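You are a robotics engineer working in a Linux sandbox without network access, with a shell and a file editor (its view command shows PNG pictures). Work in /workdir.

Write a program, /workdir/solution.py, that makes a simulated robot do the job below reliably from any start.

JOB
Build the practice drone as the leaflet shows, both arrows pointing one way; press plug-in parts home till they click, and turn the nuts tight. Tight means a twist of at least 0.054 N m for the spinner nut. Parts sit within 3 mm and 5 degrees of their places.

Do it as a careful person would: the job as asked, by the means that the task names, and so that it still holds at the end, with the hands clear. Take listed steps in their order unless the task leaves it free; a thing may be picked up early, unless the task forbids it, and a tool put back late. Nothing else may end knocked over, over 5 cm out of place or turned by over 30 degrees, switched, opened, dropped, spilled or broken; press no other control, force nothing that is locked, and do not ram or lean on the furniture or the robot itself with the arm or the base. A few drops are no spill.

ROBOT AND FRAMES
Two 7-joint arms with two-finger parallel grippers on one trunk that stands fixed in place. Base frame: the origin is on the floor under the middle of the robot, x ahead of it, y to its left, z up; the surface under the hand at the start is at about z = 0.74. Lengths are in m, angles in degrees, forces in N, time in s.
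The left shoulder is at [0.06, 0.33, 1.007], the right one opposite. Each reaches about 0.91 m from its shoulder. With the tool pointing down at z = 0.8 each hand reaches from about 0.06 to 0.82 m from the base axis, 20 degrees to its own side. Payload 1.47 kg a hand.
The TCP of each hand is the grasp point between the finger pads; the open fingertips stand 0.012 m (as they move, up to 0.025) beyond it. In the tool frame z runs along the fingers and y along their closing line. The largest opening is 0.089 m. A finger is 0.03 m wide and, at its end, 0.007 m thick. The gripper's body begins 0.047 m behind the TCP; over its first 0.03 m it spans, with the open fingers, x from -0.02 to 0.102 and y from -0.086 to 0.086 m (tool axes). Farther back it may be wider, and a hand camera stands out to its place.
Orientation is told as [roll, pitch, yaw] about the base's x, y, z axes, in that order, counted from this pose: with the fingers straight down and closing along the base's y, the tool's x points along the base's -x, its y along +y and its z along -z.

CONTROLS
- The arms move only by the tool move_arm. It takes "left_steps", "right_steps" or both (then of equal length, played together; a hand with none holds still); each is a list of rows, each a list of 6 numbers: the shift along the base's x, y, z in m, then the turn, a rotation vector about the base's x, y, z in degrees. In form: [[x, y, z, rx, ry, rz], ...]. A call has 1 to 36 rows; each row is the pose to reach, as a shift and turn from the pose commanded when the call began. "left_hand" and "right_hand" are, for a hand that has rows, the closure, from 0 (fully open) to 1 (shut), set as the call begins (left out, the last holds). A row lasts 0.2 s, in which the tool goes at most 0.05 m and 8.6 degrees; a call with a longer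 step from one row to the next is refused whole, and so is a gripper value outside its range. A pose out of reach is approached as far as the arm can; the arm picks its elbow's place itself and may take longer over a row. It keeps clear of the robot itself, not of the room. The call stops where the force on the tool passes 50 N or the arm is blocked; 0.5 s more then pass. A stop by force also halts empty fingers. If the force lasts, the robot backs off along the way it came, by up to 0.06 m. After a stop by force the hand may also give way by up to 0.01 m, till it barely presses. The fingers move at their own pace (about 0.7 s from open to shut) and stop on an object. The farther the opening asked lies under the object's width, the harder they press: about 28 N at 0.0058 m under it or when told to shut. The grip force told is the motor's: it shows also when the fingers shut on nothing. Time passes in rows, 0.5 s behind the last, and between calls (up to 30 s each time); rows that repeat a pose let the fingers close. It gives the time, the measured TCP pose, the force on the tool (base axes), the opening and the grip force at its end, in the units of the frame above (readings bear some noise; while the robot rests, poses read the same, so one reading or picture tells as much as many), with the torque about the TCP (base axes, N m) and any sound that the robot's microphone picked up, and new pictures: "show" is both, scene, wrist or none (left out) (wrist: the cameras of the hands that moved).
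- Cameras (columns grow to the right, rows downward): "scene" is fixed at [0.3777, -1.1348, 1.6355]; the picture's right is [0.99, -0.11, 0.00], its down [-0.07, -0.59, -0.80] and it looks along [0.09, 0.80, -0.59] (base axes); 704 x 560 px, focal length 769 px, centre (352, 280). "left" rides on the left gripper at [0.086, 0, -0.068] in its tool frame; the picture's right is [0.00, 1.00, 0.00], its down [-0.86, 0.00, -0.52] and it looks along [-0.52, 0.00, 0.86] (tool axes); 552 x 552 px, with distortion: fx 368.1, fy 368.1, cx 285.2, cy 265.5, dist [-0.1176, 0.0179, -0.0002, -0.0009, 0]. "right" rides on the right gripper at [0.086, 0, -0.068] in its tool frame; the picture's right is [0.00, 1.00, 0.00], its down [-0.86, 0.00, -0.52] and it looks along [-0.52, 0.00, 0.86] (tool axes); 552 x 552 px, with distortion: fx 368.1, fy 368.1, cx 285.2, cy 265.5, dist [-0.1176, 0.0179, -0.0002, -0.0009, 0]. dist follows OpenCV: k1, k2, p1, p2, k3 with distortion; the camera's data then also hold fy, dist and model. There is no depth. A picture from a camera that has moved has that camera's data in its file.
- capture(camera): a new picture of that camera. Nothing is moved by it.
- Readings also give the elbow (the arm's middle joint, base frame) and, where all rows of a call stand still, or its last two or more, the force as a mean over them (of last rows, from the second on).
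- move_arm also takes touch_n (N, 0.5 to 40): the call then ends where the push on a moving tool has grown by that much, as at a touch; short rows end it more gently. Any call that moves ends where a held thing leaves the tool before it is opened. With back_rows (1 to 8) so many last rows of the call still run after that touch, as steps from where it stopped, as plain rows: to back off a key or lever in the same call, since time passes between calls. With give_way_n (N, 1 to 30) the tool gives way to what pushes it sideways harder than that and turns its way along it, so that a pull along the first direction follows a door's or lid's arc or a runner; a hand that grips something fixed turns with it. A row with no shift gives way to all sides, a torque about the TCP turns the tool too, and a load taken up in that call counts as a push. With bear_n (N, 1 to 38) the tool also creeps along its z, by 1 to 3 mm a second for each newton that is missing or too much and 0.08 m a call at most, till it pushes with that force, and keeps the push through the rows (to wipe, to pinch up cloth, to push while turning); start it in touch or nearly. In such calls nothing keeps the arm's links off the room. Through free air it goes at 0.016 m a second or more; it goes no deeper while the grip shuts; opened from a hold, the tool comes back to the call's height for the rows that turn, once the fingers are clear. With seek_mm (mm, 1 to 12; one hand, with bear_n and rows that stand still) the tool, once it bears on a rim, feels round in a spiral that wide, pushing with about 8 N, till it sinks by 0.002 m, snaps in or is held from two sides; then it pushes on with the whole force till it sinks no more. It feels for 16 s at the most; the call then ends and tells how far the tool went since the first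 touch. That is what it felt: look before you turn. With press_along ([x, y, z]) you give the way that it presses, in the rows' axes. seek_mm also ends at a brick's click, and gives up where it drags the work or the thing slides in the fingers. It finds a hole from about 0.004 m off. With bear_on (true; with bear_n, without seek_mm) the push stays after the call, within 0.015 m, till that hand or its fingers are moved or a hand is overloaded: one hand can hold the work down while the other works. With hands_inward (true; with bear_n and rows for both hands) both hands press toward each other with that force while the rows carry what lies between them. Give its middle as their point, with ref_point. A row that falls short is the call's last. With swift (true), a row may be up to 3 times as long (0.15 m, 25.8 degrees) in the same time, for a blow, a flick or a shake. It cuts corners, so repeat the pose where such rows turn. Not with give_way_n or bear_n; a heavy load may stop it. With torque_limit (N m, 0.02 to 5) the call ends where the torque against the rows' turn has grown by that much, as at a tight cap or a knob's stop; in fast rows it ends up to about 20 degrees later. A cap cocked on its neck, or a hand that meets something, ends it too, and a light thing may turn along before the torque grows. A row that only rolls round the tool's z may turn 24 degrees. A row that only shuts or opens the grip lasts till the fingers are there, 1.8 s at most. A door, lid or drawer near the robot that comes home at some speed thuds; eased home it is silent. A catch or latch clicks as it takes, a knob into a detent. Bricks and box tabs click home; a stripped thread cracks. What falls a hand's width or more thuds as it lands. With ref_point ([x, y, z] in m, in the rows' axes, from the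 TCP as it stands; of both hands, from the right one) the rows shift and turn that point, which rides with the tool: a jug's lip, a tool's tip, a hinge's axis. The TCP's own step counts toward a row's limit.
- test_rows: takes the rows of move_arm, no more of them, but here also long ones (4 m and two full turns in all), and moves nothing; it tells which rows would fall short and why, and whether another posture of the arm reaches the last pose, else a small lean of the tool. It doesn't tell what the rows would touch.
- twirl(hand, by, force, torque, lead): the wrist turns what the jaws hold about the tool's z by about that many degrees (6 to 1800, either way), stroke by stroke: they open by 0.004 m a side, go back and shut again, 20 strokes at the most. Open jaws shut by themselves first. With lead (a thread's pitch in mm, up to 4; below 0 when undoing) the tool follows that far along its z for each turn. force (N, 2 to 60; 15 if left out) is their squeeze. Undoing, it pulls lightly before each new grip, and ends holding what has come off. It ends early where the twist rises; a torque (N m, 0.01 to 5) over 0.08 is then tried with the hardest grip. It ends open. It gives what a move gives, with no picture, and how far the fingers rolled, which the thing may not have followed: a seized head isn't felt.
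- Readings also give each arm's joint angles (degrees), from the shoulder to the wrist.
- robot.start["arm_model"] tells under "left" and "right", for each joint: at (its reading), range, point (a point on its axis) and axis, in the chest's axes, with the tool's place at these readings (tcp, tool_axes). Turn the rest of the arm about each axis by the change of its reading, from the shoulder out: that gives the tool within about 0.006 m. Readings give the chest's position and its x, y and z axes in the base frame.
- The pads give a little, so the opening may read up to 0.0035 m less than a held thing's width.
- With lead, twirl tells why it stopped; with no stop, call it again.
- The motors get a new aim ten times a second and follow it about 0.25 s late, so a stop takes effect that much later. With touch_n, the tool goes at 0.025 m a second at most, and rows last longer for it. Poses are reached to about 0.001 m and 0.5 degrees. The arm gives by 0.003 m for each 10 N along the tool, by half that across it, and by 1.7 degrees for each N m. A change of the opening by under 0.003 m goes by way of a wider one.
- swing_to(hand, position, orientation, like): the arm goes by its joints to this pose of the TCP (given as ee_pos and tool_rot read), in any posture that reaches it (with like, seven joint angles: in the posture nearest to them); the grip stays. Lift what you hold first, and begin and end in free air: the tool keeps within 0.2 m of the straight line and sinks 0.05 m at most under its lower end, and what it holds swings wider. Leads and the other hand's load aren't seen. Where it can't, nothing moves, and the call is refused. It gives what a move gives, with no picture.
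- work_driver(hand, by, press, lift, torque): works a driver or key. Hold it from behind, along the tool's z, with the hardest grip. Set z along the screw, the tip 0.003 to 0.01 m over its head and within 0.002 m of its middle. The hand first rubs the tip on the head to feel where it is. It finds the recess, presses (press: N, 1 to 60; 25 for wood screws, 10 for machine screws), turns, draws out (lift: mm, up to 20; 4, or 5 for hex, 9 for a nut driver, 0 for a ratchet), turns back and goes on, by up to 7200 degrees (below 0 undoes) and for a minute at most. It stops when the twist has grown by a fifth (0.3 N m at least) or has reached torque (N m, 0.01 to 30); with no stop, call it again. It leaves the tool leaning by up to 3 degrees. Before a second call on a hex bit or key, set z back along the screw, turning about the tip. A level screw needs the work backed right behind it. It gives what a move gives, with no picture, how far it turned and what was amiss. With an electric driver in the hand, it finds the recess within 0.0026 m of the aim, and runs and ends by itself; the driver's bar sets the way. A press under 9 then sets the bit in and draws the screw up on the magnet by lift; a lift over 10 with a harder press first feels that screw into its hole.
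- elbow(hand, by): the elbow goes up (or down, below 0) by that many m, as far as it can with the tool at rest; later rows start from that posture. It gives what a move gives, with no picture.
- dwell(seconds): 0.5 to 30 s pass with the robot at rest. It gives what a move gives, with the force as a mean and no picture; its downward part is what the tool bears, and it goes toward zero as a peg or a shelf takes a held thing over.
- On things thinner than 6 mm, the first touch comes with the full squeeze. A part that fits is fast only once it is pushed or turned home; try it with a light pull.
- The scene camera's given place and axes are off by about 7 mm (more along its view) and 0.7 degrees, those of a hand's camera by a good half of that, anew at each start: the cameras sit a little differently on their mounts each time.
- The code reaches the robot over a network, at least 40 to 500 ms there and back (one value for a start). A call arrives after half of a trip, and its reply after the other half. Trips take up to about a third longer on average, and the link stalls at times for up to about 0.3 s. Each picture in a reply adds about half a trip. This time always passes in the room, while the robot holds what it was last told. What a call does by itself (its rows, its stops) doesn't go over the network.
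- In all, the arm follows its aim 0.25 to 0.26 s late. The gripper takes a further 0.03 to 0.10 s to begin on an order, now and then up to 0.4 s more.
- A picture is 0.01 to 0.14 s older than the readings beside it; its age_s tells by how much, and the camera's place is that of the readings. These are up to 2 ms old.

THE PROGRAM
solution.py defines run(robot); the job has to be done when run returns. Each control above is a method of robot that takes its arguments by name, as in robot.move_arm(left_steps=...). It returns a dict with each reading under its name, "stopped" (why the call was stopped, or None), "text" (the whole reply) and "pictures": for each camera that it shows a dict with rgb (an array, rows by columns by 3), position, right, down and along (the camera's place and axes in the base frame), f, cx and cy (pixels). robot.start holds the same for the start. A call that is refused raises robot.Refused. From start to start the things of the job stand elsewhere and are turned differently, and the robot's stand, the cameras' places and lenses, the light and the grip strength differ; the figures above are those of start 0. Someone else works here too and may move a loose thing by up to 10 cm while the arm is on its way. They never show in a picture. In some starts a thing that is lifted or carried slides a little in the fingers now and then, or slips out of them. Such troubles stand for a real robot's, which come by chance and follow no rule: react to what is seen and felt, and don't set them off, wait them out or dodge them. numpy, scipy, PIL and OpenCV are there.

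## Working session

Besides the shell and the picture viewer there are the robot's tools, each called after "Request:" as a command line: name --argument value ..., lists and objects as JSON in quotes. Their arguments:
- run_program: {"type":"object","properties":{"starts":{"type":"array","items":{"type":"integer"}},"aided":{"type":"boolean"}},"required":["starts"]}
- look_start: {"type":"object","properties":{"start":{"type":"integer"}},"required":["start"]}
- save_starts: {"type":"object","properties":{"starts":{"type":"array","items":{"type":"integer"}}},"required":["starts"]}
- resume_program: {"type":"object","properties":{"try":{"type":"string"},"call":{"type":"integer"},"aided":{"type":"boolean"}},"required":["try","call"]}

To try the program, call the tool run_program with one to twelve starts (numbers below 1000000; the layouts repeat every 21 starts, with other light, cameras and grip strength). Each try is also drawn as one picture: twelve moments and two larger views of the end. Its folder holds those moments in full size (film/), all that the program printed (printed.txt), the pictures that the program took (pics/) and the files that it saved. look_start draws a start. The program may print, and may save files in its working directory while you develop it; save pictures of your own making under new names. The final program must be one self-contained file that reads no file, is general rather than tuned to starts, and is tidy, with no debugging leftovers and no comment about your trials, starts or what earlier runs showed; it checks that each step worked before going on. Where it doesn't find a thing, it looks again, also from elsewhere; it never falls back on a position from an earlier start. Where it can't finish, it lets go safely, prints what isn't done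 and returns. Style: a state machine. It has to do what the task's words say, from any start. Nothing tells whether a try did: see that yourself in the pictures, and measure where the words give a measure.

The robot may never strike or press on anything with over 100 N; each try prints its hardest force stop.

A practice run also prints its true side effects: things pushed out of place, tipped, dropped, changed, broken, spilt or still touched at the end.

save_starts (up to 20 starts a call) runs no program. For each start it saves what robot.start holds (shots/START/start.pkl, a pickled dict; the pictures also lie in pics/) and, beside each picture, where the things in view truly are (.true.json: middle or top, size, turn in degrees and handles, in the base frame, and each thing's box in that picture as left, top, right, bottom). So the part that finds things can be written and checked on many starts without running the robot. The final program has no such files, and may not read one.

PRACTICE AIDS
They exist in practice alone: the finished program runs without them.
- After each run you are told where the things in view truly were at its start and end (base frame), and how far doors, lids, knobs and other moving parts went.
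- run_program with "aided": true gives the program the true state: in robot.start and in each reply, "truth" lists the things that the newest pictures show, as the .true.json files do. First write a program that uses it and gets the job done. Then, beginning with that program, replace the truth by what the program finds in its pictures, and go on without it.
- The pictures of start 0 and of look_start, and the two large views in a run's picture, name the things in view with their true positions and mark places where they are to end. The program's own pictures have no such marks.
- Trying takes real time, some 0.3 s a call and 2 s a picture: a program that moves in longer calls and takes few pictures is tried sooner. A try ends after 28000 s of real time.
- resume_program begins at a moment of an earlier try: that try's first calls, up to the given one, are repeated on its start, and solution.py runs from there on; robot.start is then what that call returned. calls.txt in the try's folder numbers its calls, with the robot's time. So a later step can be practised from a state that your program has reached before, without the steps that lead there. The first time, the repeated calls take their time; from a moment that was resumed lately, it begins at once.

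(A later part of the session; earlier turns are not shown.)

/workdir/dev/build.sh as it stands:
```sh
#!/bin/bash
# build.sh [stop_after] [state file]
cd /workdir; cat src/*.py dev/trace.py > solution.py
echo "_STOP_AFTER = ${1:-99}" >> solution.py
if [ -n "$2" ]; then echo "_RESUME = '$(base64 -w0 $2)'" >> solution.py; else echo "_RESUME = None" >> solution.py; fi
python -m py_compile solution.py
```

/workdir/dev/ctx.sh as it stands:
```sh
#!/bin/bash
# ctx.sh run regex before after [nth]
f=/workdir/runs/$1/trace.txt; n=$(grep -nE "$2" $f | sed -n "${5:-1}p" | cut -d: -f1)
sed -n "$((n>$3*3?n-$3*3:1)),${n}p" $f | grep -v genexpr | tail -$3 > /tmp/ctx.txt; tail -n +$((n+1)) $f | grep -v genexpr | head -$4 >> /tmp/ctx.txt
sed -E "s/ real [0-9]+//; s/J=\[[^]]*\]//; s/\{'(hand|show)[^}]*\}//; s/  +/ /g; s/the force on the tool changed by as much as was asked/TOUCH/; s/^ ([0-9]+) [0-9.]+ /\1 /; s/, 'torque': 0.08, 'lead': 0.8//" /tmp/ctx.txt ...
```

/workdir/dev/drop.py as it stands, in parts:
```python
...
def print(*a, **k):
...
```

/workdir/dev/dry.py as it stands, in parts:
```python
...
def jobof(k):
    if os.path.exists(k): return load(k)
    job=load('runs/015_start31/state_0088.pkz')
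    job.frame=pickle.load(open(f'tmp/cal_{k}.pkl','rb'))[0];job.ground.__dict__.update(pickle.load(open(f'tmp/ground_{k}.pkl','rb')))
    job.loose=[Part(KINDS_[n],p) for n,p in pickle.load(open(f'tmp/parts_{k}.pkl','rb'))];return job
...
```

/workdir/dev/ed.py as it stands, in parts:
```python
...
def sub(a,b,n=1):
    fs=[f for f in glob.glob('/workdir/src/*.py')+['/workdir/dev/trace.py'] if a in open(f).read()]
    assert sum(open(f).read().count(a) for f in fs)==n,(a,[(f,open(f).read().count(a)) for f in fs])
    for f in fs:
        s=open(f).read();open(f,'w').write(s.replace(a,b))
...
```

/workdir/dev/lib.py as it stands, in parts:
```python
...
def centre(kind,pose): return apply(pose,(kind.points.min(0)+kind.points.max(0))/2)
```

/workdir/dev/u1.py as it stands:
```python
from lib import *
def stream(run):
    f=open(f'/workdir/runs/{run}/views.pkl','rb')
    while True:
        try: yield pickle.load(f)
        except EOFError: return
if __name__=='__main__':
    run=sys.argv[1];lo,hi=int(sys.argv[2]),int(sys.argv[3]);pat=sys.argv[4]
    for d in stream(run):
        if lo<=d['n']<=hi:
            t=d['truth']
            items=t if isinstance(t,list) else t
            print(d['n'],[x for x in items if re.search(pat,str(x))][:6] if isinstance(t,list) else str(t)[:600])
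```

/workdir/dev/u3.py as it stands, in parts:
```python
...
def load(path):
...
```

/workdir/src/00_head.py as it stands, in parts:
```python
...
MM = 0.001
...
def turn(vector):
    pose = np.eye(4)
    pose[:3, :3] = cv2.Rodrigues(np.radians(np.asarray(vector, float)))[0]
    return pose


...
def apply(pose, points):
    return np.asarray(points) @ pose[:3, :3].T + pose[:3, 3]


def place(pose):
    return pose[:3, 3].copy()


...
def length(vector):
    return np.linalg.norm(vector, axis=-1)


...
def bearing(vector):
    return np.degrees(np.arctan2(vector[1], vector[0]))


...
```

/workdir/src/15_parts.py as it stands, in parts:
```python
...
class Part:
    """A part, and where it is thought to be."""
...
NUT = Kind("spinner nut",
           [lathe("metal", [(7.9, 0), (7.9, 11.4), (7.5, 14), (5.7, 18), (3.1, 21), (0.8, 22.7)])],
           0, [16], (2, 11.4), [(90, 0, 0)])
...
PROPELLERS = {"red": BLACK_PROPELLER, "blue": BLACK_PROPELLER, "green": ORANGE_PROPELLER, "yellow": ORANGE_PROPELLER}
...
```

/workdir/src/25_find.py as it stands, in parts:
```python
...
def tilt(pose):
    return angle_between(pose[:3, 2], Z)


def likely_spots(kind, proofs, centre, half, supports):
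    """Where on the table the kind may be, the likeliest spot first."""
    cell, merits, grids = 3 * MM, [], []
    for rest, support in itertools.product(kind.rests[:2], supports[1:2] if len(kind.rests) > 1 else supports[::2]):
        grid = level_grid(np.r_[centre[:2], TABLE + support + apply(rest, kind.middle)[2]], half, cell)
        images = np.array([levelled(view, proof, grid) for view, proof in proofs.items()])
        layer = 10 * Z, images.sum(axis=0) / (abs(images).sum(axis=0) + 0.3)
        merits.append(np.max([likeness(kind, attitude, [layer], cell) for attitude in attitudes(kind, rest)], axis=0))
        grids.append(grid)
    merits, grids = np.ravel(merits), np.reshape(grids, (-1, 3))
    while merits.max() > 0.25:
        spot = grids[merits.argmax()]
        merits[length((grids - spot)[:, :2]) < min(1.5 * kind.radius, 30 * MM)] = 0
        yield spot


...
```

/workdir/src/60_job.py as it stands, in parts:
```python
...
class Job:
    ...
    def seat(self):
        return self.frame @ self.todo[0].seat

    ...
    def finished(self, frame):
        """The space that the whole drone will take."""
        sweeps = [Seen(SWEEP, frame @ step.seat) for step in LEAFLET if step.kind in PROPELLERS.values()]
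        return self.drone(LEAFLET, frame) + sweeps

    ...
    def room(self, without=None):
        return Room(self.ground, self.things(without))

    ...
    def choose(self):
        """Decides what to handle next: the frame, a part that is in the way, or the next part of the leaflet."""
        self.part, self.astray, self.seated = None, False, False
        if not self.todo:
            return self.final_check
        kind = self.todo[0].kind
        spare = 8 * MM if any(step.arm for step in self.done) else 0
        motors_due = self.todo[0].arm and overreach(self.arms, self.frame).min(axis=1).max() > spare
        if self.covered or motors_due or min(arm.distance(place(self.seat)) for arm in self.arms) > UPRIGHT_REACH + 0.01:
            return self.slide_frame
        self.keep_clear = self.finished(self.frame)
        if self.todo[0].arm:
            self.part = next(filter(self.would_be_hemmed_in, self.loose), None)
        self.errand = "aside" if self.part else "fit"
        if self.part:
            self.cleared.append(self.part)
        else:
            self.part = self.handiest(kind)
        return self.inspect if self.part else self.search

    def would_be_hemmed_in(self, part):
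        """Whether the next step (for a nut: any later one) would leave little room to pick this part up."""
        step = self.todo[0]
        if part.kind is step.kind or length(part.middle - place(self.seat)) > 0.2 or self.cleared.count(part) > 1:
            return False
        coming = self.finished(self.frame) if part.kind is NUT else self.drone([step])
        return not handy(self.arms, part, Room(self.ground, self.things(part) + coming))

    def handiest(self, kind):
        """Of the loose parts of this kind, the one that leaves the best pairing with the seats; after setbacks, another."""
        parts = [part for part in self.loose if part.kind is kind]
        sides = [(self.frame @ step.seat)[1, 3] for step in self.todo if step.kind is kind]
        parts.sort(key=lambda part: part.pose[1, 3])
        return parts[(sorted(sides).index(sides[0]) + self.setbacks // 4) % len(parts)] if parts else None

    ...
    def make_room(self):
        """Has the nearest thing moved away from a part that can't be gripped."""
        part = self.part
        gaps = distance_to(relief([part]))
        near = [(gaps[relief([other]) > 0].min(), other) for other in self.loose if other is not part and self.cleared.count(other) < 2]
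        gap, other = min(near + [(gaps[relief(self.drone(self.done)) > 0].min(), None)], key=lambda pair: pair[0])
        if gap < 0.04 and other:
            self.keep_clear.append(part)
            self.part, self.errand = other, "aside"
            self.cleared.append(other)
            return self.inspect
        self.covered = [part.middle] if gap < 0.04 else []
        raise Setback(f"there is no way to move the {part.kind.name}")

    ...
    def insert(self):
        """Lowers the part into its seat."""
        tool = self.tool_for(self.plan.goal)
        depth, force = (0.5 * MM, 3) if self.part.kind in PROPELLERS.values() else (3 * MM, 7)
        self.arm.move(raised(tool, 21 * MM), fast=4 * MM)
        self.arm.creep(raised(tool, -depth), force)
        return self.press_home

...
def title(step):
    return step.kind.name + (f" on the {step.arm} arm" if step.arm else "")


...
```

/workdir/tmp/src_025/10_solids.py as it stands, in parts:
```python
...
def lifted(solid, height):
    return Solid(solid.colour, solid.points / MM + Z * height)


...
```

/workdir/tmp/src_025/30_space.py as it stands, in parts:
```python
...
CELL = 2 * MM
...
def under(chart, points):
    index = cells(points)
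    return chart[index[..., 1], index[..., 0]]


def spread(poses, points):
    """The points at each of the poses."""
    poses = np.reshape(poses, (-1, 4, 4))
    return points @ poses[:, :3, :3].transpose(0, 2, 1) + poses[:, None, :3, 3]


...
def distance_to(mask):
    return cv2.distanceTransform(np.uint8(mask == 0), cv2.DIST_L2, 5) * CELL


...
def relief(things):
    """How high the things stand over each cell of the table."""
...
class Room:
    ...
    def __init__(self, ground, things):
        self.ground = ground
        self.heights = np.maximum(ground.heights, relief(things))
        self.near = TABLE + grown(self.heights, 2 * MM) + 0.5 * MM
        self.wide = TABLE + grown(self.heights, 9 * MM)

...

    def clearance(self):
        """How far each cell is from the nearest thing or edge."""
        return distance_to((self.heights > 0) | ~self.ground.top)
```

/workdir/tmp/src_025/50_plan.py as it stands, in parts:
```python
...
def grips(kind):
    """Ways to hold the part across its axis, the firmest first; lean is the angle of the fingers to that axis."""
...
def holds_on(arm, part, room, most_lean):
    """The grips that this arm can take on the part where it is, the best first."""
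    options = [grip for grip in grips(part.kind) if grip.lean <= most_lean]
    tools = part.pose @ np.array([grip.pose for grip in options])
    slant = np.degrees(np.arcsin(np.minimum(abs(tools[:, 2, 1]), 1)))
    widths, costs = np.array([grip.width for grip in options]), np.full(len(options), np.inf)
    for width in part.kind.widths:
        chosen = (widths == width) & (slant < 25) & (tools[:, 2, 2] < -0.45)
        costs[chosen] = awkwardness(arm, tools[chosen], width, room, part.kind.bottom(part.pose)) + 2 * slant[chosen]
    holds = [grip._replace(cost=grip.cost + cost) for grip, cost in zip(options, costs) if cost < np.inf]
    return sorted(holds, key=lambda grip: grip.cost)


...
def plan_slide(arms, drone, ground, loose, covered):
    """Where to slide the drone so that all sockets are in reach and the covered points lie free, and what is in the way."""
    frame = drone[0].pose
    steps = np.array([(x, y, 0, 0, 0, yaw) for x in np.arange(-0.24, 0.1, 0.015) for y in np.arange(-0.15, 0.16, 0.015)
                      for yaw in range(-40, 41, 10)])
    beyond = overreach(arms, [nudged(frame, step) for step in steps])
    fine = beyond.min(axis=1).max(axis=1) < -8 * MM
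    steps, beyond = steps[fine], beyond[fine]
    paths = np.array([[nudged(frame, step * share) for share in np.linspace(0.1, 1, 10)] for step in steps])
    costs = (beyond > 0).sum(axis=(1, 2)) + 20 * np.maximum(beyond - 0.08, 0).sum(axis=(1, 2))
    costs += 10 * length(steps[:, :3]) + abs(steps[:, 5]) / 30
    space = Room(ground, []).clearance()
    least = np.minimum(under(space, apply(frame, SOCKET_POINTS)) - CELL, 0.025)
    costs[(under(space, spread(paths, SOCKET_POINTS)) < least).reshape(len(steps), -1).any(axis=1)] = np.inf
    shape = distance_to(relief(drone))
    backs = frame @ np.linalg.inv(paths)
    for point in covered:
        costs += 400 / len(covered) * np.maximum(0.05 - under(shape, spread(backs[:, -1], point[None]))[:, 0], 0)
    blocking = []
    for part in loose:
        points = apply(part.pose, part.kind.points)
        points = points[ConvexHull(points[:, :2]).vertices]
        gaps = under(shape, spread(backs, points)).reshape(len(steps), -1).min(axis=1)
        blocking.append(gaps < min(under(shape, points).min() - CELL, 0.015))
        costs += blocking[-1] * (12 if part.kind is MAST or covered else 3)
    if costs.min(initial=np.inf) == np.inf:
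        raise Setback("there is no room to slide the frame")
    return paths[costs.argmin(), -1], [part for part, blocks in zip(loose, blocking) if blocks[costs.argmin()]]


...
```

```bash
cd /workdir && cp -r src tmp/src_026 && cat > /tmp/e1.py <<'EOF'
import sys; sys.path.insert(0,'/workdir/dev')
from ed import *
sub('''        self.keep_clear = self.finished(self.frame)
        if self.todo[0].arm:
            self.part = next(filter(self.would_be_hemmed_in, self.loose), None)
        self.errand = "aside" if self.part else "fit"
        if self.part:
            self.cleared.append(self.part)
        else:
            self.part = self.handiest(kind)
        return self.inspect if self.part else self.search
''','''        self.part, self.errand, self.keep_clear = self.handiest(kind), "fit", self.finished(self.frame)
        if kind in PROPELLERS.values():
            self.todo[0] = self.turned_clear(self.todo[0])
        hemmed = self.todo[0].arm and next(filter(self.would_be_hemmed_in, self.loose), None)
        if hemmed:
            self.part, self.errand = hemmed, "aside"
            self.cleared.append(hemmed)
        return self.inspect if self.part else self.search

    def turned_clear(self, step):
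        """The step, with its propeller so turned that the blades keep away from the other loose parts."""
        gaps = np.minimum(distance_to(relief([part for part in self.loose if part is not self.part])), 0.04)
        poses = [step.seat @ turn(Z * yaw) for yaw in range(0, 180, 15)]
        return step._replace(seat=max(poses, key=lambda pose: gaps[relief([Part(step.kind, self.frame @ pose)]) > 0].mean()))
''')
sub('''        if part.kind is step.kind or length(part.middle''','''        if part is self.part or length(part.middle''')
sub('''        self.ground = ground
        self.heights = np.maximum(ground.heights, relief(things))
''','''        self.ground, self.relief = ground, relief(things)
        self.heights = np.maximum(ground.heights, self.relief)
''')
sub('''    def clearance(self):
''','''    def overhangs(self, part):
        """Whether something reaches over the part, so that it can't be lifted."""
        own = relief([part])
        return ((self.relief > own + 3 * MM) & (distance_to(own == 0) > 1.5 * CELL)).any()

    def clearance(self):
''')
sub('''    options = [grip for grip in grips(part.kind) if grip.lean <= most_lean]
''','''    if room.overhangs(part):
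        return []
    options = [grip for grip in grips(part.kind) if grip.lean <= most_lean]
''')
sub('''        self.covered = [part.middle] if gap < 0.04 else []
''','''        self.covered = [apply(part.pose, solid.middle) for solid in part.solids[:3]] if gap < 0.04 else []
''')
sub('''    for point in covered:
        costs += 400 / len(covered) * np.maximum(0.05 - under(shape, spread(backs[:, -1], point[None]))[:, 0], 0)
''','''    if covered:  # what lies there may be dragged along, which must not be over the table's edge
        freed = under(shape, spread(backs[:, -1], np.array(covered)))
        inland = under(distance_to(~ground.top), spread(np.linalg.inv(backs[:, -1]), np.array(covered)))
        costs += 400 * (np.maximum(0.05 - freed, 0) + np.maximum(0.08 - inland, 0)).mean(axis=1)
''')
sub('''    merits, grids = np.ravel(merits), np.reshape(grids, (-1, 3))
''','''    grids = np.reshape(grids, (-1, 3))
    merits = np.ravel(merits) * np.where(length(grids[:, :2] - centre[:2]) < 0.02, 1.3, 1)
''')
sub('''    """Where on the table the kind may be, the likeliest spot first."""''','''    """Where on the table the kind may be, the likeliest spot first; it is most expected at the centre."""''')
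EOF
python /tmp/e1.py && python dev/names.py && cat dev/lib.py | head -20 && grep -n "middle" src/10_solids.py; (cd /workdir; python dev/dry.py 21 22 23 24 25 26 27 28 > /tmp/d1.txt & python dev/dry.py 29 30 31 32 33 34 35 > /tmp/d2.txt; wait; cat /tmp/d1.txt /tmp/d2.txt)
```

```text
unused globals {'rotor', 'motor', 'run'}
import glob,os,sys,pickle,time,types
sys.path.insert(0,'/workdir/dev')
exec(''.join(open(f).read() for f in sorted(glob.glob('/workdir/src/*.py'))))
from mont import mont
np.set_printoptions(suppress=True,linewidth=220)
def old(files,lenses):
    out=[]
    for f in files:
        d=pickle.load(open(f,'rb'));p=d['pic'];r=d['read']
        h=d.get('hand') or ('left' if np.linalg.norm(p['position']-r['left_ee_pos'])<0.13 else 'right')
        v=View(p,lenses[h],r[h+'_grip_width']);v.hand=h;v.name=f;v.truth=r.get('truth');out.append(v)
    return out
def draw(v,solids,pose,others=(),size=380,reach=3,pad=15):
    e=match_edges(v,solids,pose,reach,others);uv=v.project(apply(pose,e.points))
    al=np.clip(v.project(apply(pose,corners(solids))),0,552)
    c=(al.min(0)+al.max(0))/2;r=(al.max(0)-al.min(0)).max()/2+pad;k=size/2/r
    im=cv2.warpAffine(np.clip(v.rgb*v.lens.gain*1.2,0,255).astype(np.uint8)[:,:,::-1].copy(),np.array([[k,0,size/2-k*c[0]],[0,k,size/2-k*c[1]]]),(size,size),flags=cv2.INTER_CUBIC)
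    m=np.full(len(uv),9.);m[e.found]=abs(misses(e,pose))
    for q,mm in zip(uv,m): cv2.circle(im,tuple(int(x) for x in np.round(((q-c)*k+size/2))),1,(0,255,0) if mm<1.1 else (0,0,255),-1)
    return im
12:        self.middle = self.points.mean(axis=0)
13:        self.radius = length(self.points - self.middle).max()
24:        near = length(np.cross(unit(rays), self.middle - eye)) < self.radius
== 21 frame [0.55 0.03]: fcon:r ccan:r bbat:r rmot:l10 snut:ASIDE-r[ 0.6  -0.21]t0 snut:ASIDE-l[0.52 0.26]t0 gmot:l bmot:l ymot:l amas:r bpro:l10(c28) bpro:l opro:l opro:l snut:r snut:r snut:l snut:FIT-r10[0.55 0.24]t0 snut:l 20s
== 22 frame [0.61 0.17]: fcon:l ccan:r10(c33) bbat:l SLIDE[-105. -120.]0(left) rmot:l gmot:l bmot:l ymot:l amas:r bpro:l bpro:l opro:l opro:l snut:l snut:r snut:r snut:r 14s
== 23 frame [0.71 0.1 ]: fcon:ASIDE-l[0.62 0.29]t0 SLIDE[-135.  -60.]-10(left) fcon:l ccan:r bbat:r rmot:l snut:ASIDE-r[ 0.67 -0.21]t0 snut:ASIDE-r[ 0.53 -0.4 ]t0 snut:ASIDE-l[0.59 0.25]t0 gmot:r bmot:l ymot:l amas:r bpro:l25(c42) bpro:l10(c35) opro:l10(c33) opro:l(c26) snut:FIT-l30[0.65 0.28]t0 snut:l snut:r snut:r snut:l 24s
== 24 frame [ 0.66 -0.02]: SLIDE[-90.  30.]0(left) fcon:r ccan:r bbat:r rmot:l snut:ASIDE-r[ 0.64 -0.25]t0 gmot:l10 snut:ASIDE-r[ 0.51 -0.21]t0 bmot:l ymot:l amas:r bpro:l bpro:l opro:l20(c45) opro:l snut:FIT-r[ 0.45 -0.22]t0 snut:l snut:r snut:r snut:r 19s
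== 25 frame [0.63 0.04]: fcon:l ccan:r bbat:r SLIDE[-90.  15.]-10(left) rmot:l gmot:l bmot:l snut:ASIDE-r[ 0.59 -0.22]t0 ymot:l amas:r bpro:l bpro:l opro:l opro:l snut:r snut:l snut:FIT-r[ 0.49 -0.13]t0 snut:l snut:r 21s
== 26 frame [0.6  0.15]: fcon:l ccan:r bbat:r20(c29) SLIDE[-90. -15.]-10(left) rmot:l snut:ASIDE-l[ 0.55 -0.1 ]t0 gmot:l bmot:r ymot:l amas:l bpro:l bpro:l opro:l opro:l snut:r snut:r snut:r snut:l 17s
== 27 frame [ 0.53 -0.03]: fcon:r ccan:r bbat:r rmot:r gmot:l snut:ASIDE-r[ 0.58 -0.29]t0 snut:ASIDE-r[ 0.58 -0.36]t0 bmot:l10 ymot:l amas:r bpro:l bpro:l10(c28) opro:l opro:l snut:r snut:r snut:r snut:FIT-r10[ 0.73 -0.37]t0 snut:r 17s
== 28 frame [0.62 0.09]: fcon:l10 ccan:r10 bbat:r20(c30) SLIDE[-60. -15.]0(left) rmot:l snut:ASIDE-r[ 0.6  -0.15]t0 gmot:l snut:ASIDE-l[0.57 0.28]t0 bmot:l ymot:l amas:r bpro:l bpro:l opro:l10(c28) opro:l snut:FIT-r[ 0.56 -0.1 ]t0 snut:l snut:r snut:r snut:l 18s
== 29 frame [0.56 0.1 ]: fcon:r ccan:r bbat:FIT-r20[ 0.71 -0.16]t0 bbat:r SLIDE[-30. -30.]-10(left) rmot:l snut:ASIDE-r[ 0.56 -0.18]t0 gmot:l bmot:l ymot:r amas:r bpro:l bpro:l opro:l opro:l snut:l snut:r snut:r snut:r 20s
== 30 frame [0.66 0.1 ]: fcon:r30(c41) ccan:r20(c35) bbat:r snut:ASIDE-r10[ 0.68 -0.25]t0 SLIDE[-90. -75.]0(left) rmot:l snut:ASIDE-r[ 0.68 -0.32]t0 gmot:l10 bmot:l ymot:l amas:r bpro:l bpro:l opro:l10(c28) opro:l snut:FIT-r10[0.57 0.23]t0 snut:FIT-r25[0.57 0.3 ]t0 snut:l snut:r snut:r snut:l 24s
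== 31 frame [0.58 0.19]: fcon:l ccan:l bbat:l10 rmot:FIT-l37[0.5  0.56]t0 rmot:l gmot:l bmot:l ymot:l amas:l bpro:l bpro:l opro:l opro:l snut:r snut:l snut:FIT-r[ 0.58 -0.1 ]t0 snut:l snut:FIT-r[ 0.58 -0.1 ]t0 snut:l 19s
== 32 frame [0.71 0.1 ]: fcon:l ccan:r10 bmot:ASIDE-l[0.52 0.26]t0 snut:ASIDE-l[0.59 0.23]t0 SLIDE[-135.  -90.]-40(left) bbat:r20(c31) snut:ASIDE-r60[ 0.52 -0.45]t0 rmot:l gmot:l bmot:l ymot:l10 amas:r bpro:l bpro:l opro:l opro:l10(c34) snut:r snut:l snut:FIT-r10[0.52 0.25]t0 snut:l snut:r 22s
== 33 frame [0.54 0.  ]: fcon:r ccan:r bbat:r rmot:l snut:ASIDE-r[ 0.58 -0.22]t0 gmot:r snut:ASIDE-r[ 0.58 -0.29]t0 bmot:l ymot:l amas:l bpro:l bpro:l opro:l10(c27) opro:l snut:FIT-r[0.51 0.21]t0 snut:l snut:r snut:r snut:r 21s
== 34 frame [0.54 0.01]: fcon:r10 ccan:r bbat:r SLIDE[-15.  60.]-20(left) rmot:l gmot:l bmot:l ymot:l amas:r(c26) bpro:l bpro:l opro:l opro:l snut:r snut:r snut:r snut:FIT-r20[ 0.57 -0.11]t0 snut:l 12s
== 35 frame [0.49 0.01]: fcon:l ccan:r bbat:r20(c34) snut:ASIDE-l[ 0.49 -0.19]t0 rmot:l gmot:l bmot:l snut:ASIDE-r[ 0.58 -0.23]t0 snut:NOPLAN([ 0.52 -0.26  0.75] aside) ymot:l amas:r bpro:l bpro:l opro:l opro:l snut:FIT-r37[ 0.51 -0.53]t15 snut:r snut:r snut:r MISSING 16s
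```

```bash
cd /workdir && for r in runs/01[5-9]_* runs/02[0-35]_*; do grep -h "^## Trying again" $r/trace.txt 2>/dev/null; done | sed -E 's/[0-9.]+/N/g' | cut -c1-110 | sort | uniq -c | sort -rn | head -30; ls -d runs/01[5-9]_* runs/02[0-35]_* | wc -l
```

```text
     29 ## Trying again: the arm fell short
     15 ## Trying again: there is no way to move the spinner nut
     11 ## Trying again: the spinner nut is not in sight
     11 ## Trying again: the canopy is not in sight
     10 ## Trying again: it found no way there; nothing moved
      9 ## Trying again: the frame can't be gripped
      8 ## Trying again: there is no way to move the orange propeller
      6 ## Trying again: stopped in row N (right hand): the held thing left the tool; the commanded pose is now the me
      5 ## Trying again: the canopy has shifted in the fingers
      5 ## Trying again: the battery has moved
      5 ## Trying again: stopped in row N (left hand): the held thing left the tool; the commanded pose is now the mea
      4 ## Trying again: the canopy has moved
      3 ## Trying again: the yellow motor has shifted in the fingers
      3 ## Trying again: the fingers met something
      2 ## Trying again: the spinner nut has moved
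      2 ## Trying again: the nut did not get tight
      2 ## Trying again: the flight controller has moved
      2 ## Trying again: the blue motor has moved
      1 ## Trying again: the yellow motor has moved
      1 ## Trying again: the spinner nut is not in its place
      1 ## Trying again: the red motor has moved
      1 ## Trying again: the nut has left its shaft
      1 ## Trying again: the green motor has slipped out
      1 ## Trying again: the green motor has moved
      1 ## Trying again: the canopy is not in its place
      1 ## Trying again: the blue motor is not in sight
      1 ## Trying again: the blue motor has slipped out
      1 ## Trying again: the antenna mast has moved
36
```

```bash
cd /workdir && cat > dev/x1.py <<'EOF'
from dry import *
job=jobof('35')
for p in job.loose:
    if p.kind is NUT: print(place(p.pose).round(3), round(tilt(p.pose)), job.room(p).overhangs(p))
import glob
for f in sorted(glob.glob('runs/023_start35/state_*'))[:1]+sorted(glob.glob('runs/026_start24/state_*'))[:1]:
    print(f); job=load(f)
    for p in job.loose:
        if p.kind is NUT: print(place(p.pose).round(3), round(tilt(p.pose)), job.room(p).overhangs(p))
for f in sorted(glob.glob('runs/026_start24/state_*'))[13:18]:
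    job=load(f); print(f,title(job.todo[0]),[(p.kind.name,job.room(p).overhangs(p)) for p in job.loose if p.kind is not NUT])
    job.choose(); print('   yaw',bearing(job.todo[0].seat[:3,0]).round(),job.errand,job.part.kind.name)
EOF
python dev/x1.py; grep -c . runs/023_start35/trace.txt; grep "^##" runs/023_start35/trace.txt | cut -c1-100 | uniq -c | head -30; python dev/dry.py $(ls runs/023_start35/state_* | head -1)
```

```text
[ 0.68 -0.09  0.74] 0 False
[ 0.414 -0.171  0.74 ] 0 False
[ 0.536 -0.485  0.748] 90 False
[ 0.519 -0.256  0.748] 90 True
runs/023_start35/state_0061.pkz
[ 0.681 -0.09   0.74 ] 0 False
[ 0.536 -0.485  0.748] 90 False
[ 0.414 -0.172  0.74 ] 0 False
[ 0.629 -0.416  0.74 ] 0 False
runs/026_start24/state_0061.pkz
[ 0.707 -0.191  0.74 ] 0 False
[ 0.444 -0.155  0.74 ] 0 False
[ 0.398 -0.294  0.74 ] 0 False
[ 0.439 -0.528  0.74 ] 0 False
runs/026_start24/state_0424.pkz black propeller on the red arm [('orange propeller', np.False_), ('orange propeller', np.False_), ('black propeller', np.False_), ('black propeller', np.False_)]
   yaw 90.0 fit black propeller
runs/026_start24/state_0465.pkz black propeller on the red arm [('orange propeller', np.False_), ('orange propeller', np.False_), ('black propeller', np.False_), ('black propeller', np.False_)]
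   yaw 90.0 fit black propeller
runs/026_start24/state_0493.pkz black propeller on the blue arm [('orange propeller', np.True_), ('orange propeller', np.False_), ('black propeller', np.False_)]
   yaw 15.0 fit black propeller
runs/026_start24/state_0519.pkz orange propeller on the green arm [('orange propeller', np.True_), ('orange propeller', np.False_)]
   yaw 105.0 fit orange propeller
runs/026_start24/state_0570.pkz orange propeller on the green arm [('orange propeller', np.False_), ('orange propeller', np.False_)]
   yaw 15.0 fit orange propeller
1324
      1 ## Fitted: flight controller
      1 ## Fitted: canopy
      6 ## Trying again: the arm fell short
      1 ## Fitted: battery
      1 ## Fitted: red motor on the red arm
      1 ## Fitted: green motor on the green arm
      1 ## Fitted: blue motor on the blue arm
      1 ## Fitted: yellow motor on the yellow arm
      1 ## Fitted: antenna mast
      1 ## Fitted: black propeller on the red arm
      1 ## Fitted: black propeller on the blue arm
      1 ## Fitted: orange propeller on the green arm
      1 ## Fitted: orange propeller on the yellow arm
      1 ## Fitted: spinner nut on the red arm
      1 ## Fitted: spinner nut on the green arm
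      1 ## Fitted: spinner nut on the blue arm
      1 ## Fitted: spinner nut on the yellow arm
      1 ## The drone is built.
      1 ## done 16/16 sim 2249.6 real 3080
== runs/023_start35/state_0061.pkz frame [0.49 0.01]: fcon:l ccan:r bbat:FIT-r10[ 0.73 -0.31]t0 bbat:r snut:ASIDE-l[ 0.49 -0.19]t0 rmot:l gmot:l bmot:l snut:ASIDE-r[ 0.58 -0.23]t0 ymot:l amas:r bpro:l bpro:l opro:l opro:l snut:FIT-r75[ 0.51 -0.53]t15 snut:r snut:r snut:l snut:r 20s
```

```bash
cd /workdir && W=150 dev/ctx.sh 026_start41 "REFUSED.*steps farther" 5 3; dev/build.sh; tail -3 solution.py
```

```text
292 l move_1 [ 660.6 -152.4 70.7] y-11.7 t19.8 F[ 0. 0.7 -1.4] w34.8 
293 l elbow {'by': 0.2} [ 660.7 -152.6 71. ] y-11.7 t19.8 F[ 0.6 0. -0.8] w34.8 
294 l move_10 [ 660.8 -152.4 118.4] y-11.7 t19.8 F[ 0.5 0.7 -1.6] w34.8 
295 l move_20 [659.4 -76.4 118.8] y-30.2 t19.9 F[1.6 0.6 0.5] w0.0 the held thing left the tool 
 REFUSED move_arm row 1 steps farther than a row can; nothing moved
## Trying again: row 1 steps farther than a row can; nothing moved
recover [battery]
296 l move_1 [657.9 -79.3 118.3] y-30.3 t19.9 F[0. 0. 0.] w0.0 
Job.check = _checked
_STOP_AFTER = 99
_RESUME = None
```

Request:
run_program --starts '[45,46,47,48,49,50,52,54]'

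```text
start 45: the program ran to its end; ended at 2478 s after 787 calls; force stops 0; side effects: none; picture: runs/027_start45/film.png
truly, at the start (base frame, m): practice drone frame middle [0.665, -0.019, 0.761], turned -98.0 degrees; black propeller middle [0.721, 0.326, 0.761], turned -27.0 degrees; orange propeller middle [0.673, 0.229, 0.761], turned -27.0 degrees; black propeller middle [0.697, 0.277, 0.761], turned -27.0 degrees; orange propeller middle [0.649, 0.181, 0.761], turned -27.0 degrees; red motor middle [0.407, 0.252, 0.763], turned -31.0 degrees; green motor middle [0.545, 0.294, 0.763], turned 86.0 degrees; blue motor middle [0.427, 0.398, 0.763], turned -55.0 degrees; yellow motor middle [0.715, 0.489, 0.763], turned 134.0 degrees; spinner nut middle [0.707, -0.191, 0.751], turned 43.0 degrees; spinner nut middle [0.445, -0.155, 0.751], turned -4.0 degrees; spinner nut middle [0.398, -0.295, 0.751], turned 53.0 degrees; spinner nut middle [0.438, -0.529, 0.751], turned 104.0 degrees; flight controller middle [0.667, -0.374, 0.749], turned -54.0 degrees; white canopy middle [0.606, -0.222, 0.753], turned -106.0 degrees; flight battery middle [0.752, -0.248, 0.752], turned -97.0 degrees
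truly, at the end (base frame, m): practice drone frame middle [0.574, 0.003, 0.761], turned -99.0 degrees; black propeller middle [0.695, 0.092, 0.805], turned -15.0 degrees; orange propeller middle [0.663, -0.118, 0.805], turned -37.0 degrees; black propeller middle [0.453, -0.086, 0.805], turned -122.0 degrees; orange propeller middle [0.485, 0.124, 0.805], turned -97.0 degrees; red motor middle [0.695, 0.092, 0.794], turned -38.0 degrees; green motor middle [0.663, -0.118, 0.794], turned 84.0 degrees; blue motor middle [0.453, -0.086, 0.794], turned -98.0 degrees; yellow motor middle [0.485, 0.124, 0.794], turned 83.0 degrees; spinner nut middle [0.695, 0.092, 0.821], turned 105.0 degrees; spinner nut middle [0.485, 0.124, 0.821], turned 32.0 degrees; spinner nut middle [0.453, -0.086, 0.821], turned 49.0 degrees; spinner nut middle [0.663, -0.118, 0.821], turned 159.0 degrees; white canopy middle [0.621, -0.004, 0.783], turned -98.0 degrees; flight battery middle [0.544, 0.008, 0.782], turned -99.0 degrees; antenna mast middle [0.489, 0.016, 0.802], turned -166.0 degrees
Trying again: the blue motor has moved
Trying again: the frame is not where it was
Trying again: the frame is not where it was
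Trying again: the frame is not where it was
The drone is built.
done 16/16 sim 2477.6 real 2452

start 46: the program ran to its end; ended at 2278 s after 668 calls; force stops 0; side effects: none; picture: runs/027_start46/film.png
truly, at the start (base frame, m): practice drone frame middle [0.63, 0.041, 0.761], turned 84.0 degrees; black propeller middle [0.704, 0.459, 0.761], turned 0.0 degrees; orange propeller middle [0.705, 0.351, 0.761], turned 0.0 degrees; black propeller middle [0.704, 0.405, 0.761], turned 0.0 degrees; orange propeller middle [0.705, 0.297, 0.761], turned 0.0 degrees; red motor middle [0.403, 0.089, 0.763], turned -168.0 degrees; green motor middle [0.645, 0.595, 0.763], turned 76.0 degrees; blue motor middle [0.404, 0.214, 0.763], turned 115.0 degrees; yellow motor middle [0.584, 0.215, 0.763], turned -145.0 degrees; spinner nut middle [0.359, -0.258, 0.751], turned 167.0 degrees; spinner nut middle [0.438, -0.127, 0.751], turned -98.0 degrees; spinner nut middle [0.576, -0.146, 0.751], turned 170.0 degrees; spinner nut middle [0.697, -0.33, 0.751], turned -62.0 degrees; flight controller middle [0.44, -0.254, 0.757], turned -150.0 degrees; white canopy middle [0.66, -0.152, 0.753], turned 100.0 degrees; flight battery middle [0.704, -0.234, 0.752], turned 66.0 degrees
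truly, at the end (base frame, m): practice drone frame middle [0.54, 0.071, 0.761], turned 74.0 degrees; black propeller middle [0.672, 0.143, 0.805], turned -114.0 degrees; orange propeller middle [0.468, 0.203, 0.805], turned -62.0 degrees; black propeller middle [0.408, -0.001, 0.805], turned -85.0 degrees; orange propeller middle [0.613, -0.06, 0.805], turned -81.0 degrees; red motor middle [0.409, -0.001, 0.794], turned -165.0 degrees; green motor middle [0.468, 0.202, 0.794], turned 14.0 degrees; blue motor middle [0.672, 0.143, 0.794], turned 134.0 degrees; yellow motor middle [0.612, -0.061, 0.794], turned -165.0 degrees; spinner nut middle [0.468, 0.202, 0.821], turned -64.0 degrees; spinner nut middle [0.672, 0.143, 0.821], turned -151.0 degrees; white canopy middle [0.495, 0.084, 0.783], turned 74.0 degrees; flight battery middle [0.569, 0.062, 0.782], turned 74.0 degrees; antenna mast middle [0.623, 0.047, 0.802], turned -95.0 degrees; motor holder middle [0.425, 0.385, 0.748], turned -90.0 degrees
Trying again: the spinner nut is not where it was
The drone is built.
done 16/16 sim 2278.0 real 2176

start 47: the program ran to its end; ended at 1864 s after 594 calls; force stops 0; side effects: none; picture: runs/027_start47/film.png
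truly, at the start (base frame, m): practice drone frame middle [0.6, 0.149, 0.761], turned -171.0 degrees; black propeller middle [0.627, 0.497, 0.761], turned 2.0 degrees; orange propeller middle [0.631, 0.389, 0.761], turned 2.0 degrees; black propeller middle [0.629, 0.443, 0.761], turned 2.0 degrees; orange propeller middle [0.633, 0.336, 0.761], turned 2.0 degrees; red motor middle [0.532, 0.569, 0.763], turned -11.0 degrees; green motor middle [0.545, 0.631, 0.763], turned -123.0 degrees; blue motor middle [0.413, 0.176, 0.763], turned -8.0 degrees; yellow motor middle [0.508, 0.446, 0.763], turned 180.0 degrees; spinner nut middle [0.652, -0.286, 0.751], turned 110.0 degrees; spinner nut middle [0.416, -0.019, 0.751], turned -16.0 degrees; spinner nut middle [0.423, -0.36, 0.751], turned -21.0 degrees; spinner nut middle [0.478, -0.193, 0.759], turned 163.0 degrees; flight controller middle [0.393, 0.055, 0.749], turned -103.0 degrees; white canopy middle [0.659, -0.121, 0.753], turned 135.0 degrees; flight battery middle [0.603, -0.352, 0.752], turned -123.0 degrees
truly, at the end (base frame, m): practice drone frame middle [0.512, 0.138, 0.761], turned 179.0 degrees; black propeller middle [0.407, 0.245, 0.805], turned -1.0 degrees; orange propeller middle [0.62, 0.242, 0.805], turned 36.0 degrees; black propeller middle [0.616, 0.029, 0.805], turned -44.0 degrees; orange propeller middle [0.404, 0.033, 0.805], turned -123.0 degrees; red motor middle [0.616, 0.03, 0.794], turned -61.0 degrees; green motor middle [0.404, 0.033, 0.794], turned -179.0 degrees; blue motor middle [0.407, 0.245, 0.794], turned 2.0 degrees; yellow motor middle [0.619, 0.242, 0.794], turned -178.0 degrees; spinner nut middle [0.404, 0.033, 0.821], turned 150.0 degrees; spinner nut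 middle [0.407, 0.245, 0.821], turned 23.0 degrees; spinner nut middle [0.616, 0.03, 0.821], turned 6.0 degrees; spinner nut middle [0.619, 0.242, 0.821], turned -121.0 degrees; white canopy middle [0.511, 0.091, 0.783], turned 179.0 degrees; flight battery middle [0.512, 0.168, 0.783], turned 179.0 degrees; antenna mast middle [0.513, 0.224, 0.802], turned -66.0 degrees
The drone is built.
done 16/16 sim 1864.0 real 1933

start 48: the program ran to its end; ended at 3114 s after 1085 calls; force stops 0; side effects: none; picture: runs/027_start48/film.png
truly, at the start (base frame, m): practice drone frame middle [0.526, -0.034, 0.761], turned -6.0 degrees; black propeller middle [0.568, 0.39, 0.761], turned 7.0 degrees; orange propeller middle [0.58, 0.282, 0.761], turned 7.0 degrees; black propeller middle [0.574, 0.336, 0.761], turned 7.0 degrees; orange propeller middle [0.587, 0.229, 0.761], turned 7.0 degrees; red motor middle [0.38, 0.254, 0.763], turned -7.0 degrees; green motor middle [0.398, 0.142, 0.763], turned 28.0 degrees; blue motor middle [0.436, 0.451, 0.763], turned 174.0 degrees; yellow motor middle [0.662, 0.131, 0.763], turned 4.0 degrees; spinner nut middle [0.63, -0.431, 0.751], turned -53.0 degrees; spinner nut middle [0.584, -0.217, 0.751], turned -119.0 degrees; spinner nut middle [0.787, -0.37, 0.751], turned 111.0 degrees; spinner nut middle [0.432, -0.195, 0.751], turned -118.0 degrees; flight controller middle [0.368, -0.301, 0.749], turned 106.0 degrees; white canopy middle [0.599, -0.561, 0.753], turned 14.0 degrees; flight battery middle [0.701, -0.111, 0.752], turned 2.0 degrees
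truly, at the end (base frame, m): practice drone frame middle [0.524, -0.034, 0.761], turned -8.0 degrees; black propeller middle [0.434, 0.086, 0.805], turned -3.0 degrees; black propeller middle [0.614, -0.154, 0.805], turned -12.0 degrees; orange propeller middle [0.404, -0.125, 0.805], turned 23.0 degrees; blue motor middle [0.614, -0.154, 0.794], turned 174.0 degrees; yellow motor middle [0.404, -0.125, 0.794], turned -68.0 degrees; spinner nut middle [0.404, -0.125, 0.821], turned -171.0 degrees; flight battery middle [0.52, -0.064, 0.782], turned -8.0 degrees; antenna mast middle [0.512, -0.119, 0.802], turned 79.0 degrees; small parts holder middle [0.455, -0.385, 0.75], turned -90.0 degrees
Trying again: the spinner nut has moved
Trying again: the spinner nut has moved
Trying again: the antenna mast has moved
Trying again: stopped in row 12 (right hand): the held thing left the tool; the commanded pose is now the measured one
Trying again: the spinner nut has moved
Trying again: stopped in row 9 (right hand): the held thing left the tool; the commanded pose is now the measured one
Trying again: the spinner nut is not where it was
Trying again: the spinner nut is not where it was
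Trying again: the spinner nut is not where it was
Trying again: it found no way there; nothing moved
Trying again: stopped in row 3 (right hand): the held thing left the tool; the commanded pose is now the measured one
Trying again: the nut has left its shaft
The drone is built.
done 16/16 sim 3113.6 real 2803

start 49: the program ran to its end; ended at 2252 s after 733 calls; force stops 0; side effects: none; picture: runs/027_start49/film.png
truly, at the start (base frame, m): practice drone frame middle [0.624, 0.087, 0.761], turned -91.0 degrees; black propeller middle [0.714, 0.474, 0.761], turned -5.0 degrees; orange propeller middle [0.705, 0.366, 0.761], turned -5.0 degrees; black propeller middle [0.709, 0.42, 0.761], turned -5.0 degrees; orange propeller middle [0.7, 0.312, 0.761], turned -5.0 degrees; red motor middle [0.456, 0.119, 0.763], turned -166.0 degrees; green motor middle [0.56, 0.26, 0.763], turned -31.0 degrees; blue motor middle [0.56, 0.349, 0.763], turned 52.0 degrees; yellow motor middle [0.435, 0.582, 0.763], turned -162.0 degrees; spinner nut middle [0.62, -0.262, 0.751], turned 165.0 degrees; spinner nut middle [0.447, 0.022, 0.751], turned 121.0 degrees; spinner nut middle [0.516, -0.252, 0.759], turned 136.0 degrees; spinner nut middle [0.513, -0.075, 0.751], turned 106.0 degrees; flight controller middle [0.557, -0.22, 0.757], turned -77.0 degrees; white canopy middle [0.769, -0.286, 0.753], turned 35.0 degrees; flight battery middle [0.77, -0.112, 0.752], turned -127.0 degrees
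truly, at the end (base frame, m): practice drone frame middle [0.567, 0.059, 0.761], turned -92.0 degrees; black propeller middle [0.676, 0.161, 0.805], turned -36.0 degrees; orange propeller middle [0.67, -0.049, 0.805], turned -52.0 degrees; black propeller middle [0.458, -0.044, 0.805], turned 15.0 degrees; orange propeller middle [0.464, 0.169, 0.805], turned -107.0 degrees; red motor middle [0.676, 0.162, 0.794], turned 151.0 degrees; green motor middle [0.67, -0.05, 0.794], turned -91.0 degrees; blue motor middle [0.458, -0.044, 0.794], turned -30.0 degrees; yellow motor middle [0.464, 0.168, 0.794], turned 149.0 degrees; spinner nut middle [0.67, -0.05, 0.821], turned -168.0 degrees; spinner nut middle [0.464, 0.168, 0.821], turned 82.0 degrees; spinner nut middle [0.458, -0.044, 0.821], turned -107.0 degrees; spinner nut middle [0.676, 0.162, 0.821], turned 91.0 degrees; white canopy middle [0.614, 0.058, 0.783], turned 88.0 degrees; flight battery middle [0.537, 0.06, 0.782], turned -92.0 degrees; antenna mast middle [0.481, 0.062, 0.802], turned 72.0 degrees
Trying again: the blue motor has moved
Trying again: the orange propeller did not go home
Trying again: stopped in row 5 (left hand): the held thing left the tool; the commanded pose is now the measured one
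The drone is built.
done 16/16 sim 2251.8 real 2168

start 50: the program ran to its end; ended at 2022 s after 621 calls; force stops 0; side effects: none; picture: runs/027_start50/film.png
truly, at the start (base frame, m): practice drone frame middle [0.563, 0.099, 0.761], turned -82.0 degrees; black propeller middle [0.664, 0.46, 0.761], turned 7.0 degrees; orange propeller middle [0.677, 0.353, 0.761], turned 7.0 degrees; black propeller middle [0.67, 0.407, 0.761], turned 7.0 degrees; orange propeller middle [0.683, 0.299, 0.761], turned 7.0 degrees; red motor middle [0.39, 0.099, 0.763], turned 21.0 degrees; green motor middle [0.721, 0.549, 0.763], turned 20.0 degrees; blue motor middle [0.448, 0.394, 0.771], turned -124.0 degrees; yellow motor middle [0.384, 0.163, 0.763], turned 143.0 degrees; spinner nut middle [0.516, -0.128, 0.751], turned 74.0 degrees; spinner nut middle [0.621, -0.262, 0.751], turned 25.0 degrees; spinner nut middle [0.439, -0.281, 0.759], turned 61.0 degrees; spinner nut middle [0.501, -0.075, 0.751], turned -130.0 degrees; flight controller middle [0.481, -0.477, 0.749], turned 151.0 degrees; white canopy middle [0.721, -0.186, 0.753], turned -160.0 degrees; flight battery middle [0.785, -0.088, 0.752], turned -149.0 degrees
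truly, at the end (base frame, m): practice drone frame middle [0.533, 0.069, 0.761], turned -93.0 degrees; black propeller middle [0.645, 0.169, 0.805], turned -43.0 degrees; orange propeller middle [0.432, 0.179, 0.805], turned -83.0 degrees; black propeller middle [0.423, -0.032, 0.805], turned -100.0 degrees; orange propeller middle [0.634, -0.042, 0.805], turned -13.0 degrees; red motor middle [0.644, 0.17, 0.794], turned 29.0 degrees; green motor middle [0.635, -0.042, 0.794], turned -33.0 degrees; blue motor middle [0.423, -0.032, 0.794], turned 149.0 degrees; yellow motor middle [0.432, 0.179, 0.794], turned 148.0 degrees; spinner nut middle [0.432, 0.179, 0.821], turned 99.0 degrees; spinner nut middle [0.423, -0.032, 0.821], turned 64.0 degrees; spinner nut middle [0.635, -0.042, 0.821], turned 84.0 degrees; spinner nut middle [0.644, 0.17, 0.821], turned -95.0 degrees; white canopy middle [0.58, 0.066, 0.783], turned -92.0 degrees; flight battery middle [0.503, 0.07, 0.782], turned 87.0 degrees; antenna mast middle [0.448, 0.072, 0.802], turned -87.0 degrees
The drone is built.
done 16/16 sim 2022.0 real 2053

start 52: the program ran to its end; ended at 2432 s after 735 calls; force stops 0; side effects: none; picture: runs/027_start52/film.png
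truly, at the start (base frame, m): practice drone frame middle [0.584, 0.188, 0.761], turned 76.0 degrees; black propeller middle [0.651, 0.547, 0.761], turned -16.0 degrees; orange propeller middle [0.622, 0.443, 0.761], turned -16.0 degrees; black propeller middle [0.637, 0.495, 0.761], turned -16.0 degrees; orange propeller middle [0.607, 0.391, 0.761], turned -16.0 degrees; red motor middle [0.352, 0.49, 0.754], turned -87.0 degrees; green motor middle [0.385, 0.633, 0.763], turned 114.0 degrees; blue motor middle [0.498, 0.651, 0.763], turned 67.0 degrees; yellow motor middle [0.384, 0.549, 0.771], turned -161.0 degrees; spinner nut middle [0.573, -0.275, 0.751], turned -12.0 degrees; spinner nut middle [0.361, -0.17, 0.751], turned 153.0 degrees; spinner nut middle [0.64, -0.084, 0.751], turned -91.0 degrees; spinner nut middle [0.605, -0.147, 0.751], turned -131.0 degrees; flight controller middle [0.499, -0.023, 0.749], turned 72.0 degrees; white canopy middle [0.578, -0.055, 0.753], turned 96.0 degrees; flight battery middle [0.716, -0.006, 0.752], turned 99.0 degrees
truly, at the end (base frame, m): practice drone frame middle [0.582, 0.19, 0.761], turned 79.0 degrees; black propeller middle [0.706, 0.273, 0.805], turned -15.0 degrees; orange propeller middle [0.499, 0.315, 0.805], turned -72.0 degrees; black propeller middle [0.458, 0.107, 0.805], turned -70.0 degrees; orange propeller middle [0.665, 0.066, 0.805], turned -100.0 degrees; red motor middle [0.457, 0.107, 0.794], turned 82.0 degrees; green motor middle [0.499, 0.315, 0.794], turned 80.0 degrees; blue motor middle [0.707, 0.274, 0.794], turned 79.0 degrees; yellow motor middle [0.665, 0.066, 0.794], turned 139.0 degrees; spinner nut middle [0.665, 0.066, 0.821], turned 44.0 degrees; spinner nut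 middle [0.457, 0.107, 0.821], turned -154.0 degrees; spinner nut middle [0.499, 0.315, 0.821], turned -36.0 degrees; spinner nut middle [0.707, 0.274, 0.821], turned -100.0 degrees; white canopy middle [0.536, 0.199, 0.783], turned 78.0 degrees; flight battery middle [0.611, 0.184, 0.783], turned 79.0 degrees; antenna mast middle [0.666, 0.174, 0.802], turned 134.0 degrees
Trying again: it found no way there; nothing moved
Trying again: it found no way there; nothing moved
Trying again: it found no way there; nothing moved
Trying again: it found no way there; nothing moved
The drone is built.
done 16/16 sim 2432.3 real 2339

start 54: the program ran to its end; ended at 2172 s after 686 calls; force stops 0; side effects: none; picture: runs/027_start54/film.png
truly, at the start (base frame, m): practice drone frame middle [0.535, 0.001, 0.761], turned -85.0 degrees; black propeller middle [0.602, 0.414, 0.761], turned -1.0 degrees; orange propeller middle [0.601, 0.306, 0.761], turned -1.0 degrees; black propeller middle [0.602, 0.36, 0.761], turned -1.0 degrees; orange propeller middle [0.6, 0.252, 0.761], turned -1.0 degrees; red motor middle [0.514, 0.509, 0.763], turned 95.0 degrees; green motor middle [0.446, 0.175, 0.763], turned -2.0 degrees; blue motor middle [0.604, 0.184, 0.763], turned -107.0 degrees; yellow motor middle [0.76, 0.39, 0.763], turned -2.0 degrees; spinner nut middle [0.363, -0.462, 0.751], turned -135.0 degrees; spinner nut middle [0.362, -0.302, 0.751], turned 101.0 degrees; spinner nut middle [0.351, -0.07, 0.751], turned -79.0 degrees; spinner nut middle [0.533, -0.182, 0.751], turned 24.0 degrees; flight controller middle [0.355, -0.237, 0.749], turned -63.0 degrees; white canopy middle [0.651, -0.468, 0.753], turned 156.0 degrees; flight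 battery middle [0.664, -0.189, 0.752], turned 93.0 degrees
truly, at the end (base frame, m): practice drone frame middle [0.536, -0.001, 0.761], turned -85.0 degrees; black propeller middle [0.633, 0.114, 0.805], turned -72.0 degrees; orange propeller middle [0.422, 0.095, 0.805], turned -84.0 degrees; black propeller middle [0.44, -0.116, 0.805], turned -30.0 degrees; orange propeller middle [0.651, -0.097, 0.805], turned -76.0 degrees; red motor middle [0.632, 0.114, 0.794], turned 37.0 degrees; green motor middle [0.651, -0.097, 0.794], turned -23.0 degrees; blue motor middle [0.44, -0.116, 0.794], turned -143.0 degrees; yellow motor middle [0.421, 0.095, 0.794], turned -26.0 degrees; spinner nut middle [0.651, -0.097, 0.821], turned -65.0 degrees; spinner nut middle [0.632, 0.114, 0.821], turned 81.0 degrees; spinner nut middle [0.421, 0.095, 0.821], turned -31.0 degrees; spinner nut middle [0.44, -0.116, 0.821], turned 54.0 degrees; white canopy middle [0.583, 0.003, 0.783], turned 95.0 degrees; flight battery middle [0.506, -0.004, 0.782], turned 96.0 degrees; antenna mast middle [0.45, -0.008, 0.802], turned -125.0 degrees
Trying again: the spinner nut is not where it was
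The drone is built.
done 16/16 sim 2171.5 real 2189
```

```bash
cd /workdir && cat > dev/last.py <<'EOF'
import sys,pickle,cv2,numpy as np
ims=[]
for r in sys.argv[1:]:
    f=open(f'/workdir/runs/{r}/views.pkl','rb');L=[]
    while True:
        try: L=L[-1:]+[pickle.load(f)]
        except EOFError: break
    ims.append(np.hstack([cv2.imdecode(d['pic']['rgb'],1)[:,:,::-1] for d in L]))
cv2.imwrite('/workdir/tmp/p.png',np.vstack(ims))
EOF
python dev/last.py 027_start46 027_start48; cat dev/pic.py dev/w1.py
```

```text
from u1 import *
run=sys.argv[1];ns=[int(x) for x in sys.argv[2:]];ims=[]
for d in stream(run):
    if d['n'] in ns:
        im=cv2.imdecode(d['pic']['rgb'],1)[:,:,::-1].copy();cv2.putText(im,str(d['n']),(5,20),0,.6,(0,255,255),2);ims.append(im)
    if d['n']>max(ns): break
k=min(3,len(ims));ims+=[ims[0]*0]*(-len(ims)%k)
cv2.imwrite('/workdir/tmp/p.png',np.vstack([np.hstack(ims[i:i+k]) for i in range(0,len(ims),k)]))
# w1.py run regex-of-kind n0 n1 : redo every inspect/search sighting between these calls
from u1 import *
from u3 import load,_NAMES
run,kname,n0,n1=sys.argv[1],sys.argv[2],int(sys.argv[3]),int(sys.argv[4])
kind=next(k for k in KINDS if re.search(kname,k.name))
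# groups of pictures before each find line
groups=[];cur=[]
for l in open(f'/workdir/runs/{run}/trace.txt'):
    m=re.match(r"  (\d+) .*'show'",l)
    if m: cur.append(int(m[1]))
    if re.match(r'(search|inspect)',l): cur=[];st=l.split()[0]
    if 'find '+kind.name in l and cur:
        if n0<=cur[0]<=n1: groups.append((st,cur))
        cur=[]
want={n for g in groups for n in g[1]};D={}
for d in stream(run):
    if d['n'] in want: D[d['n']]=d
    if d['n']>max(want): break
job=load(sorted(glob.glob(f'/workdir/runs/{run}/state_*'))[0])
for st,g in groups[:int(os.environ.get('N',4))]:
    s=D[g[-1]]['state'];job.frame=s['frame'];job.done=[Step(_NAMES[n],a,b) for n,a,b in s['done']]
    job.loose=[Part(_NAMES[n],p) for n,p in s['loose']];job.part=None if s['part'] is None else job.loose[s['part']]
    views=[]
    for n in g:
        d=D[n];p=dict(d['pic']);p['rgb']=cv2.imdecode(p['rgb'],1);views.append(View(p,job.arms[HANDS.index(d['hand'])].lens,d['opening']))
    tr={(tuple(t['centre']),t['yaw'],t['tilt']) for n in g for t in D[n]['truth'] or [] if t['name'].split()[-1]==kind.name.split()[-1]}
    t0=time.time();pose=job.sighting(kind,views,*(job.ground.area if st=='search' else (job.part.middle,.04+kind.radius)))
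    print(st,g[0],len(g),None if pose is None else (apply(pose,kind.middle).round(3),round(bearing(pose[:3,0])),round(tilt(pose))),tr,f'{time.time()-t0:.0f}s',flush=True)
```

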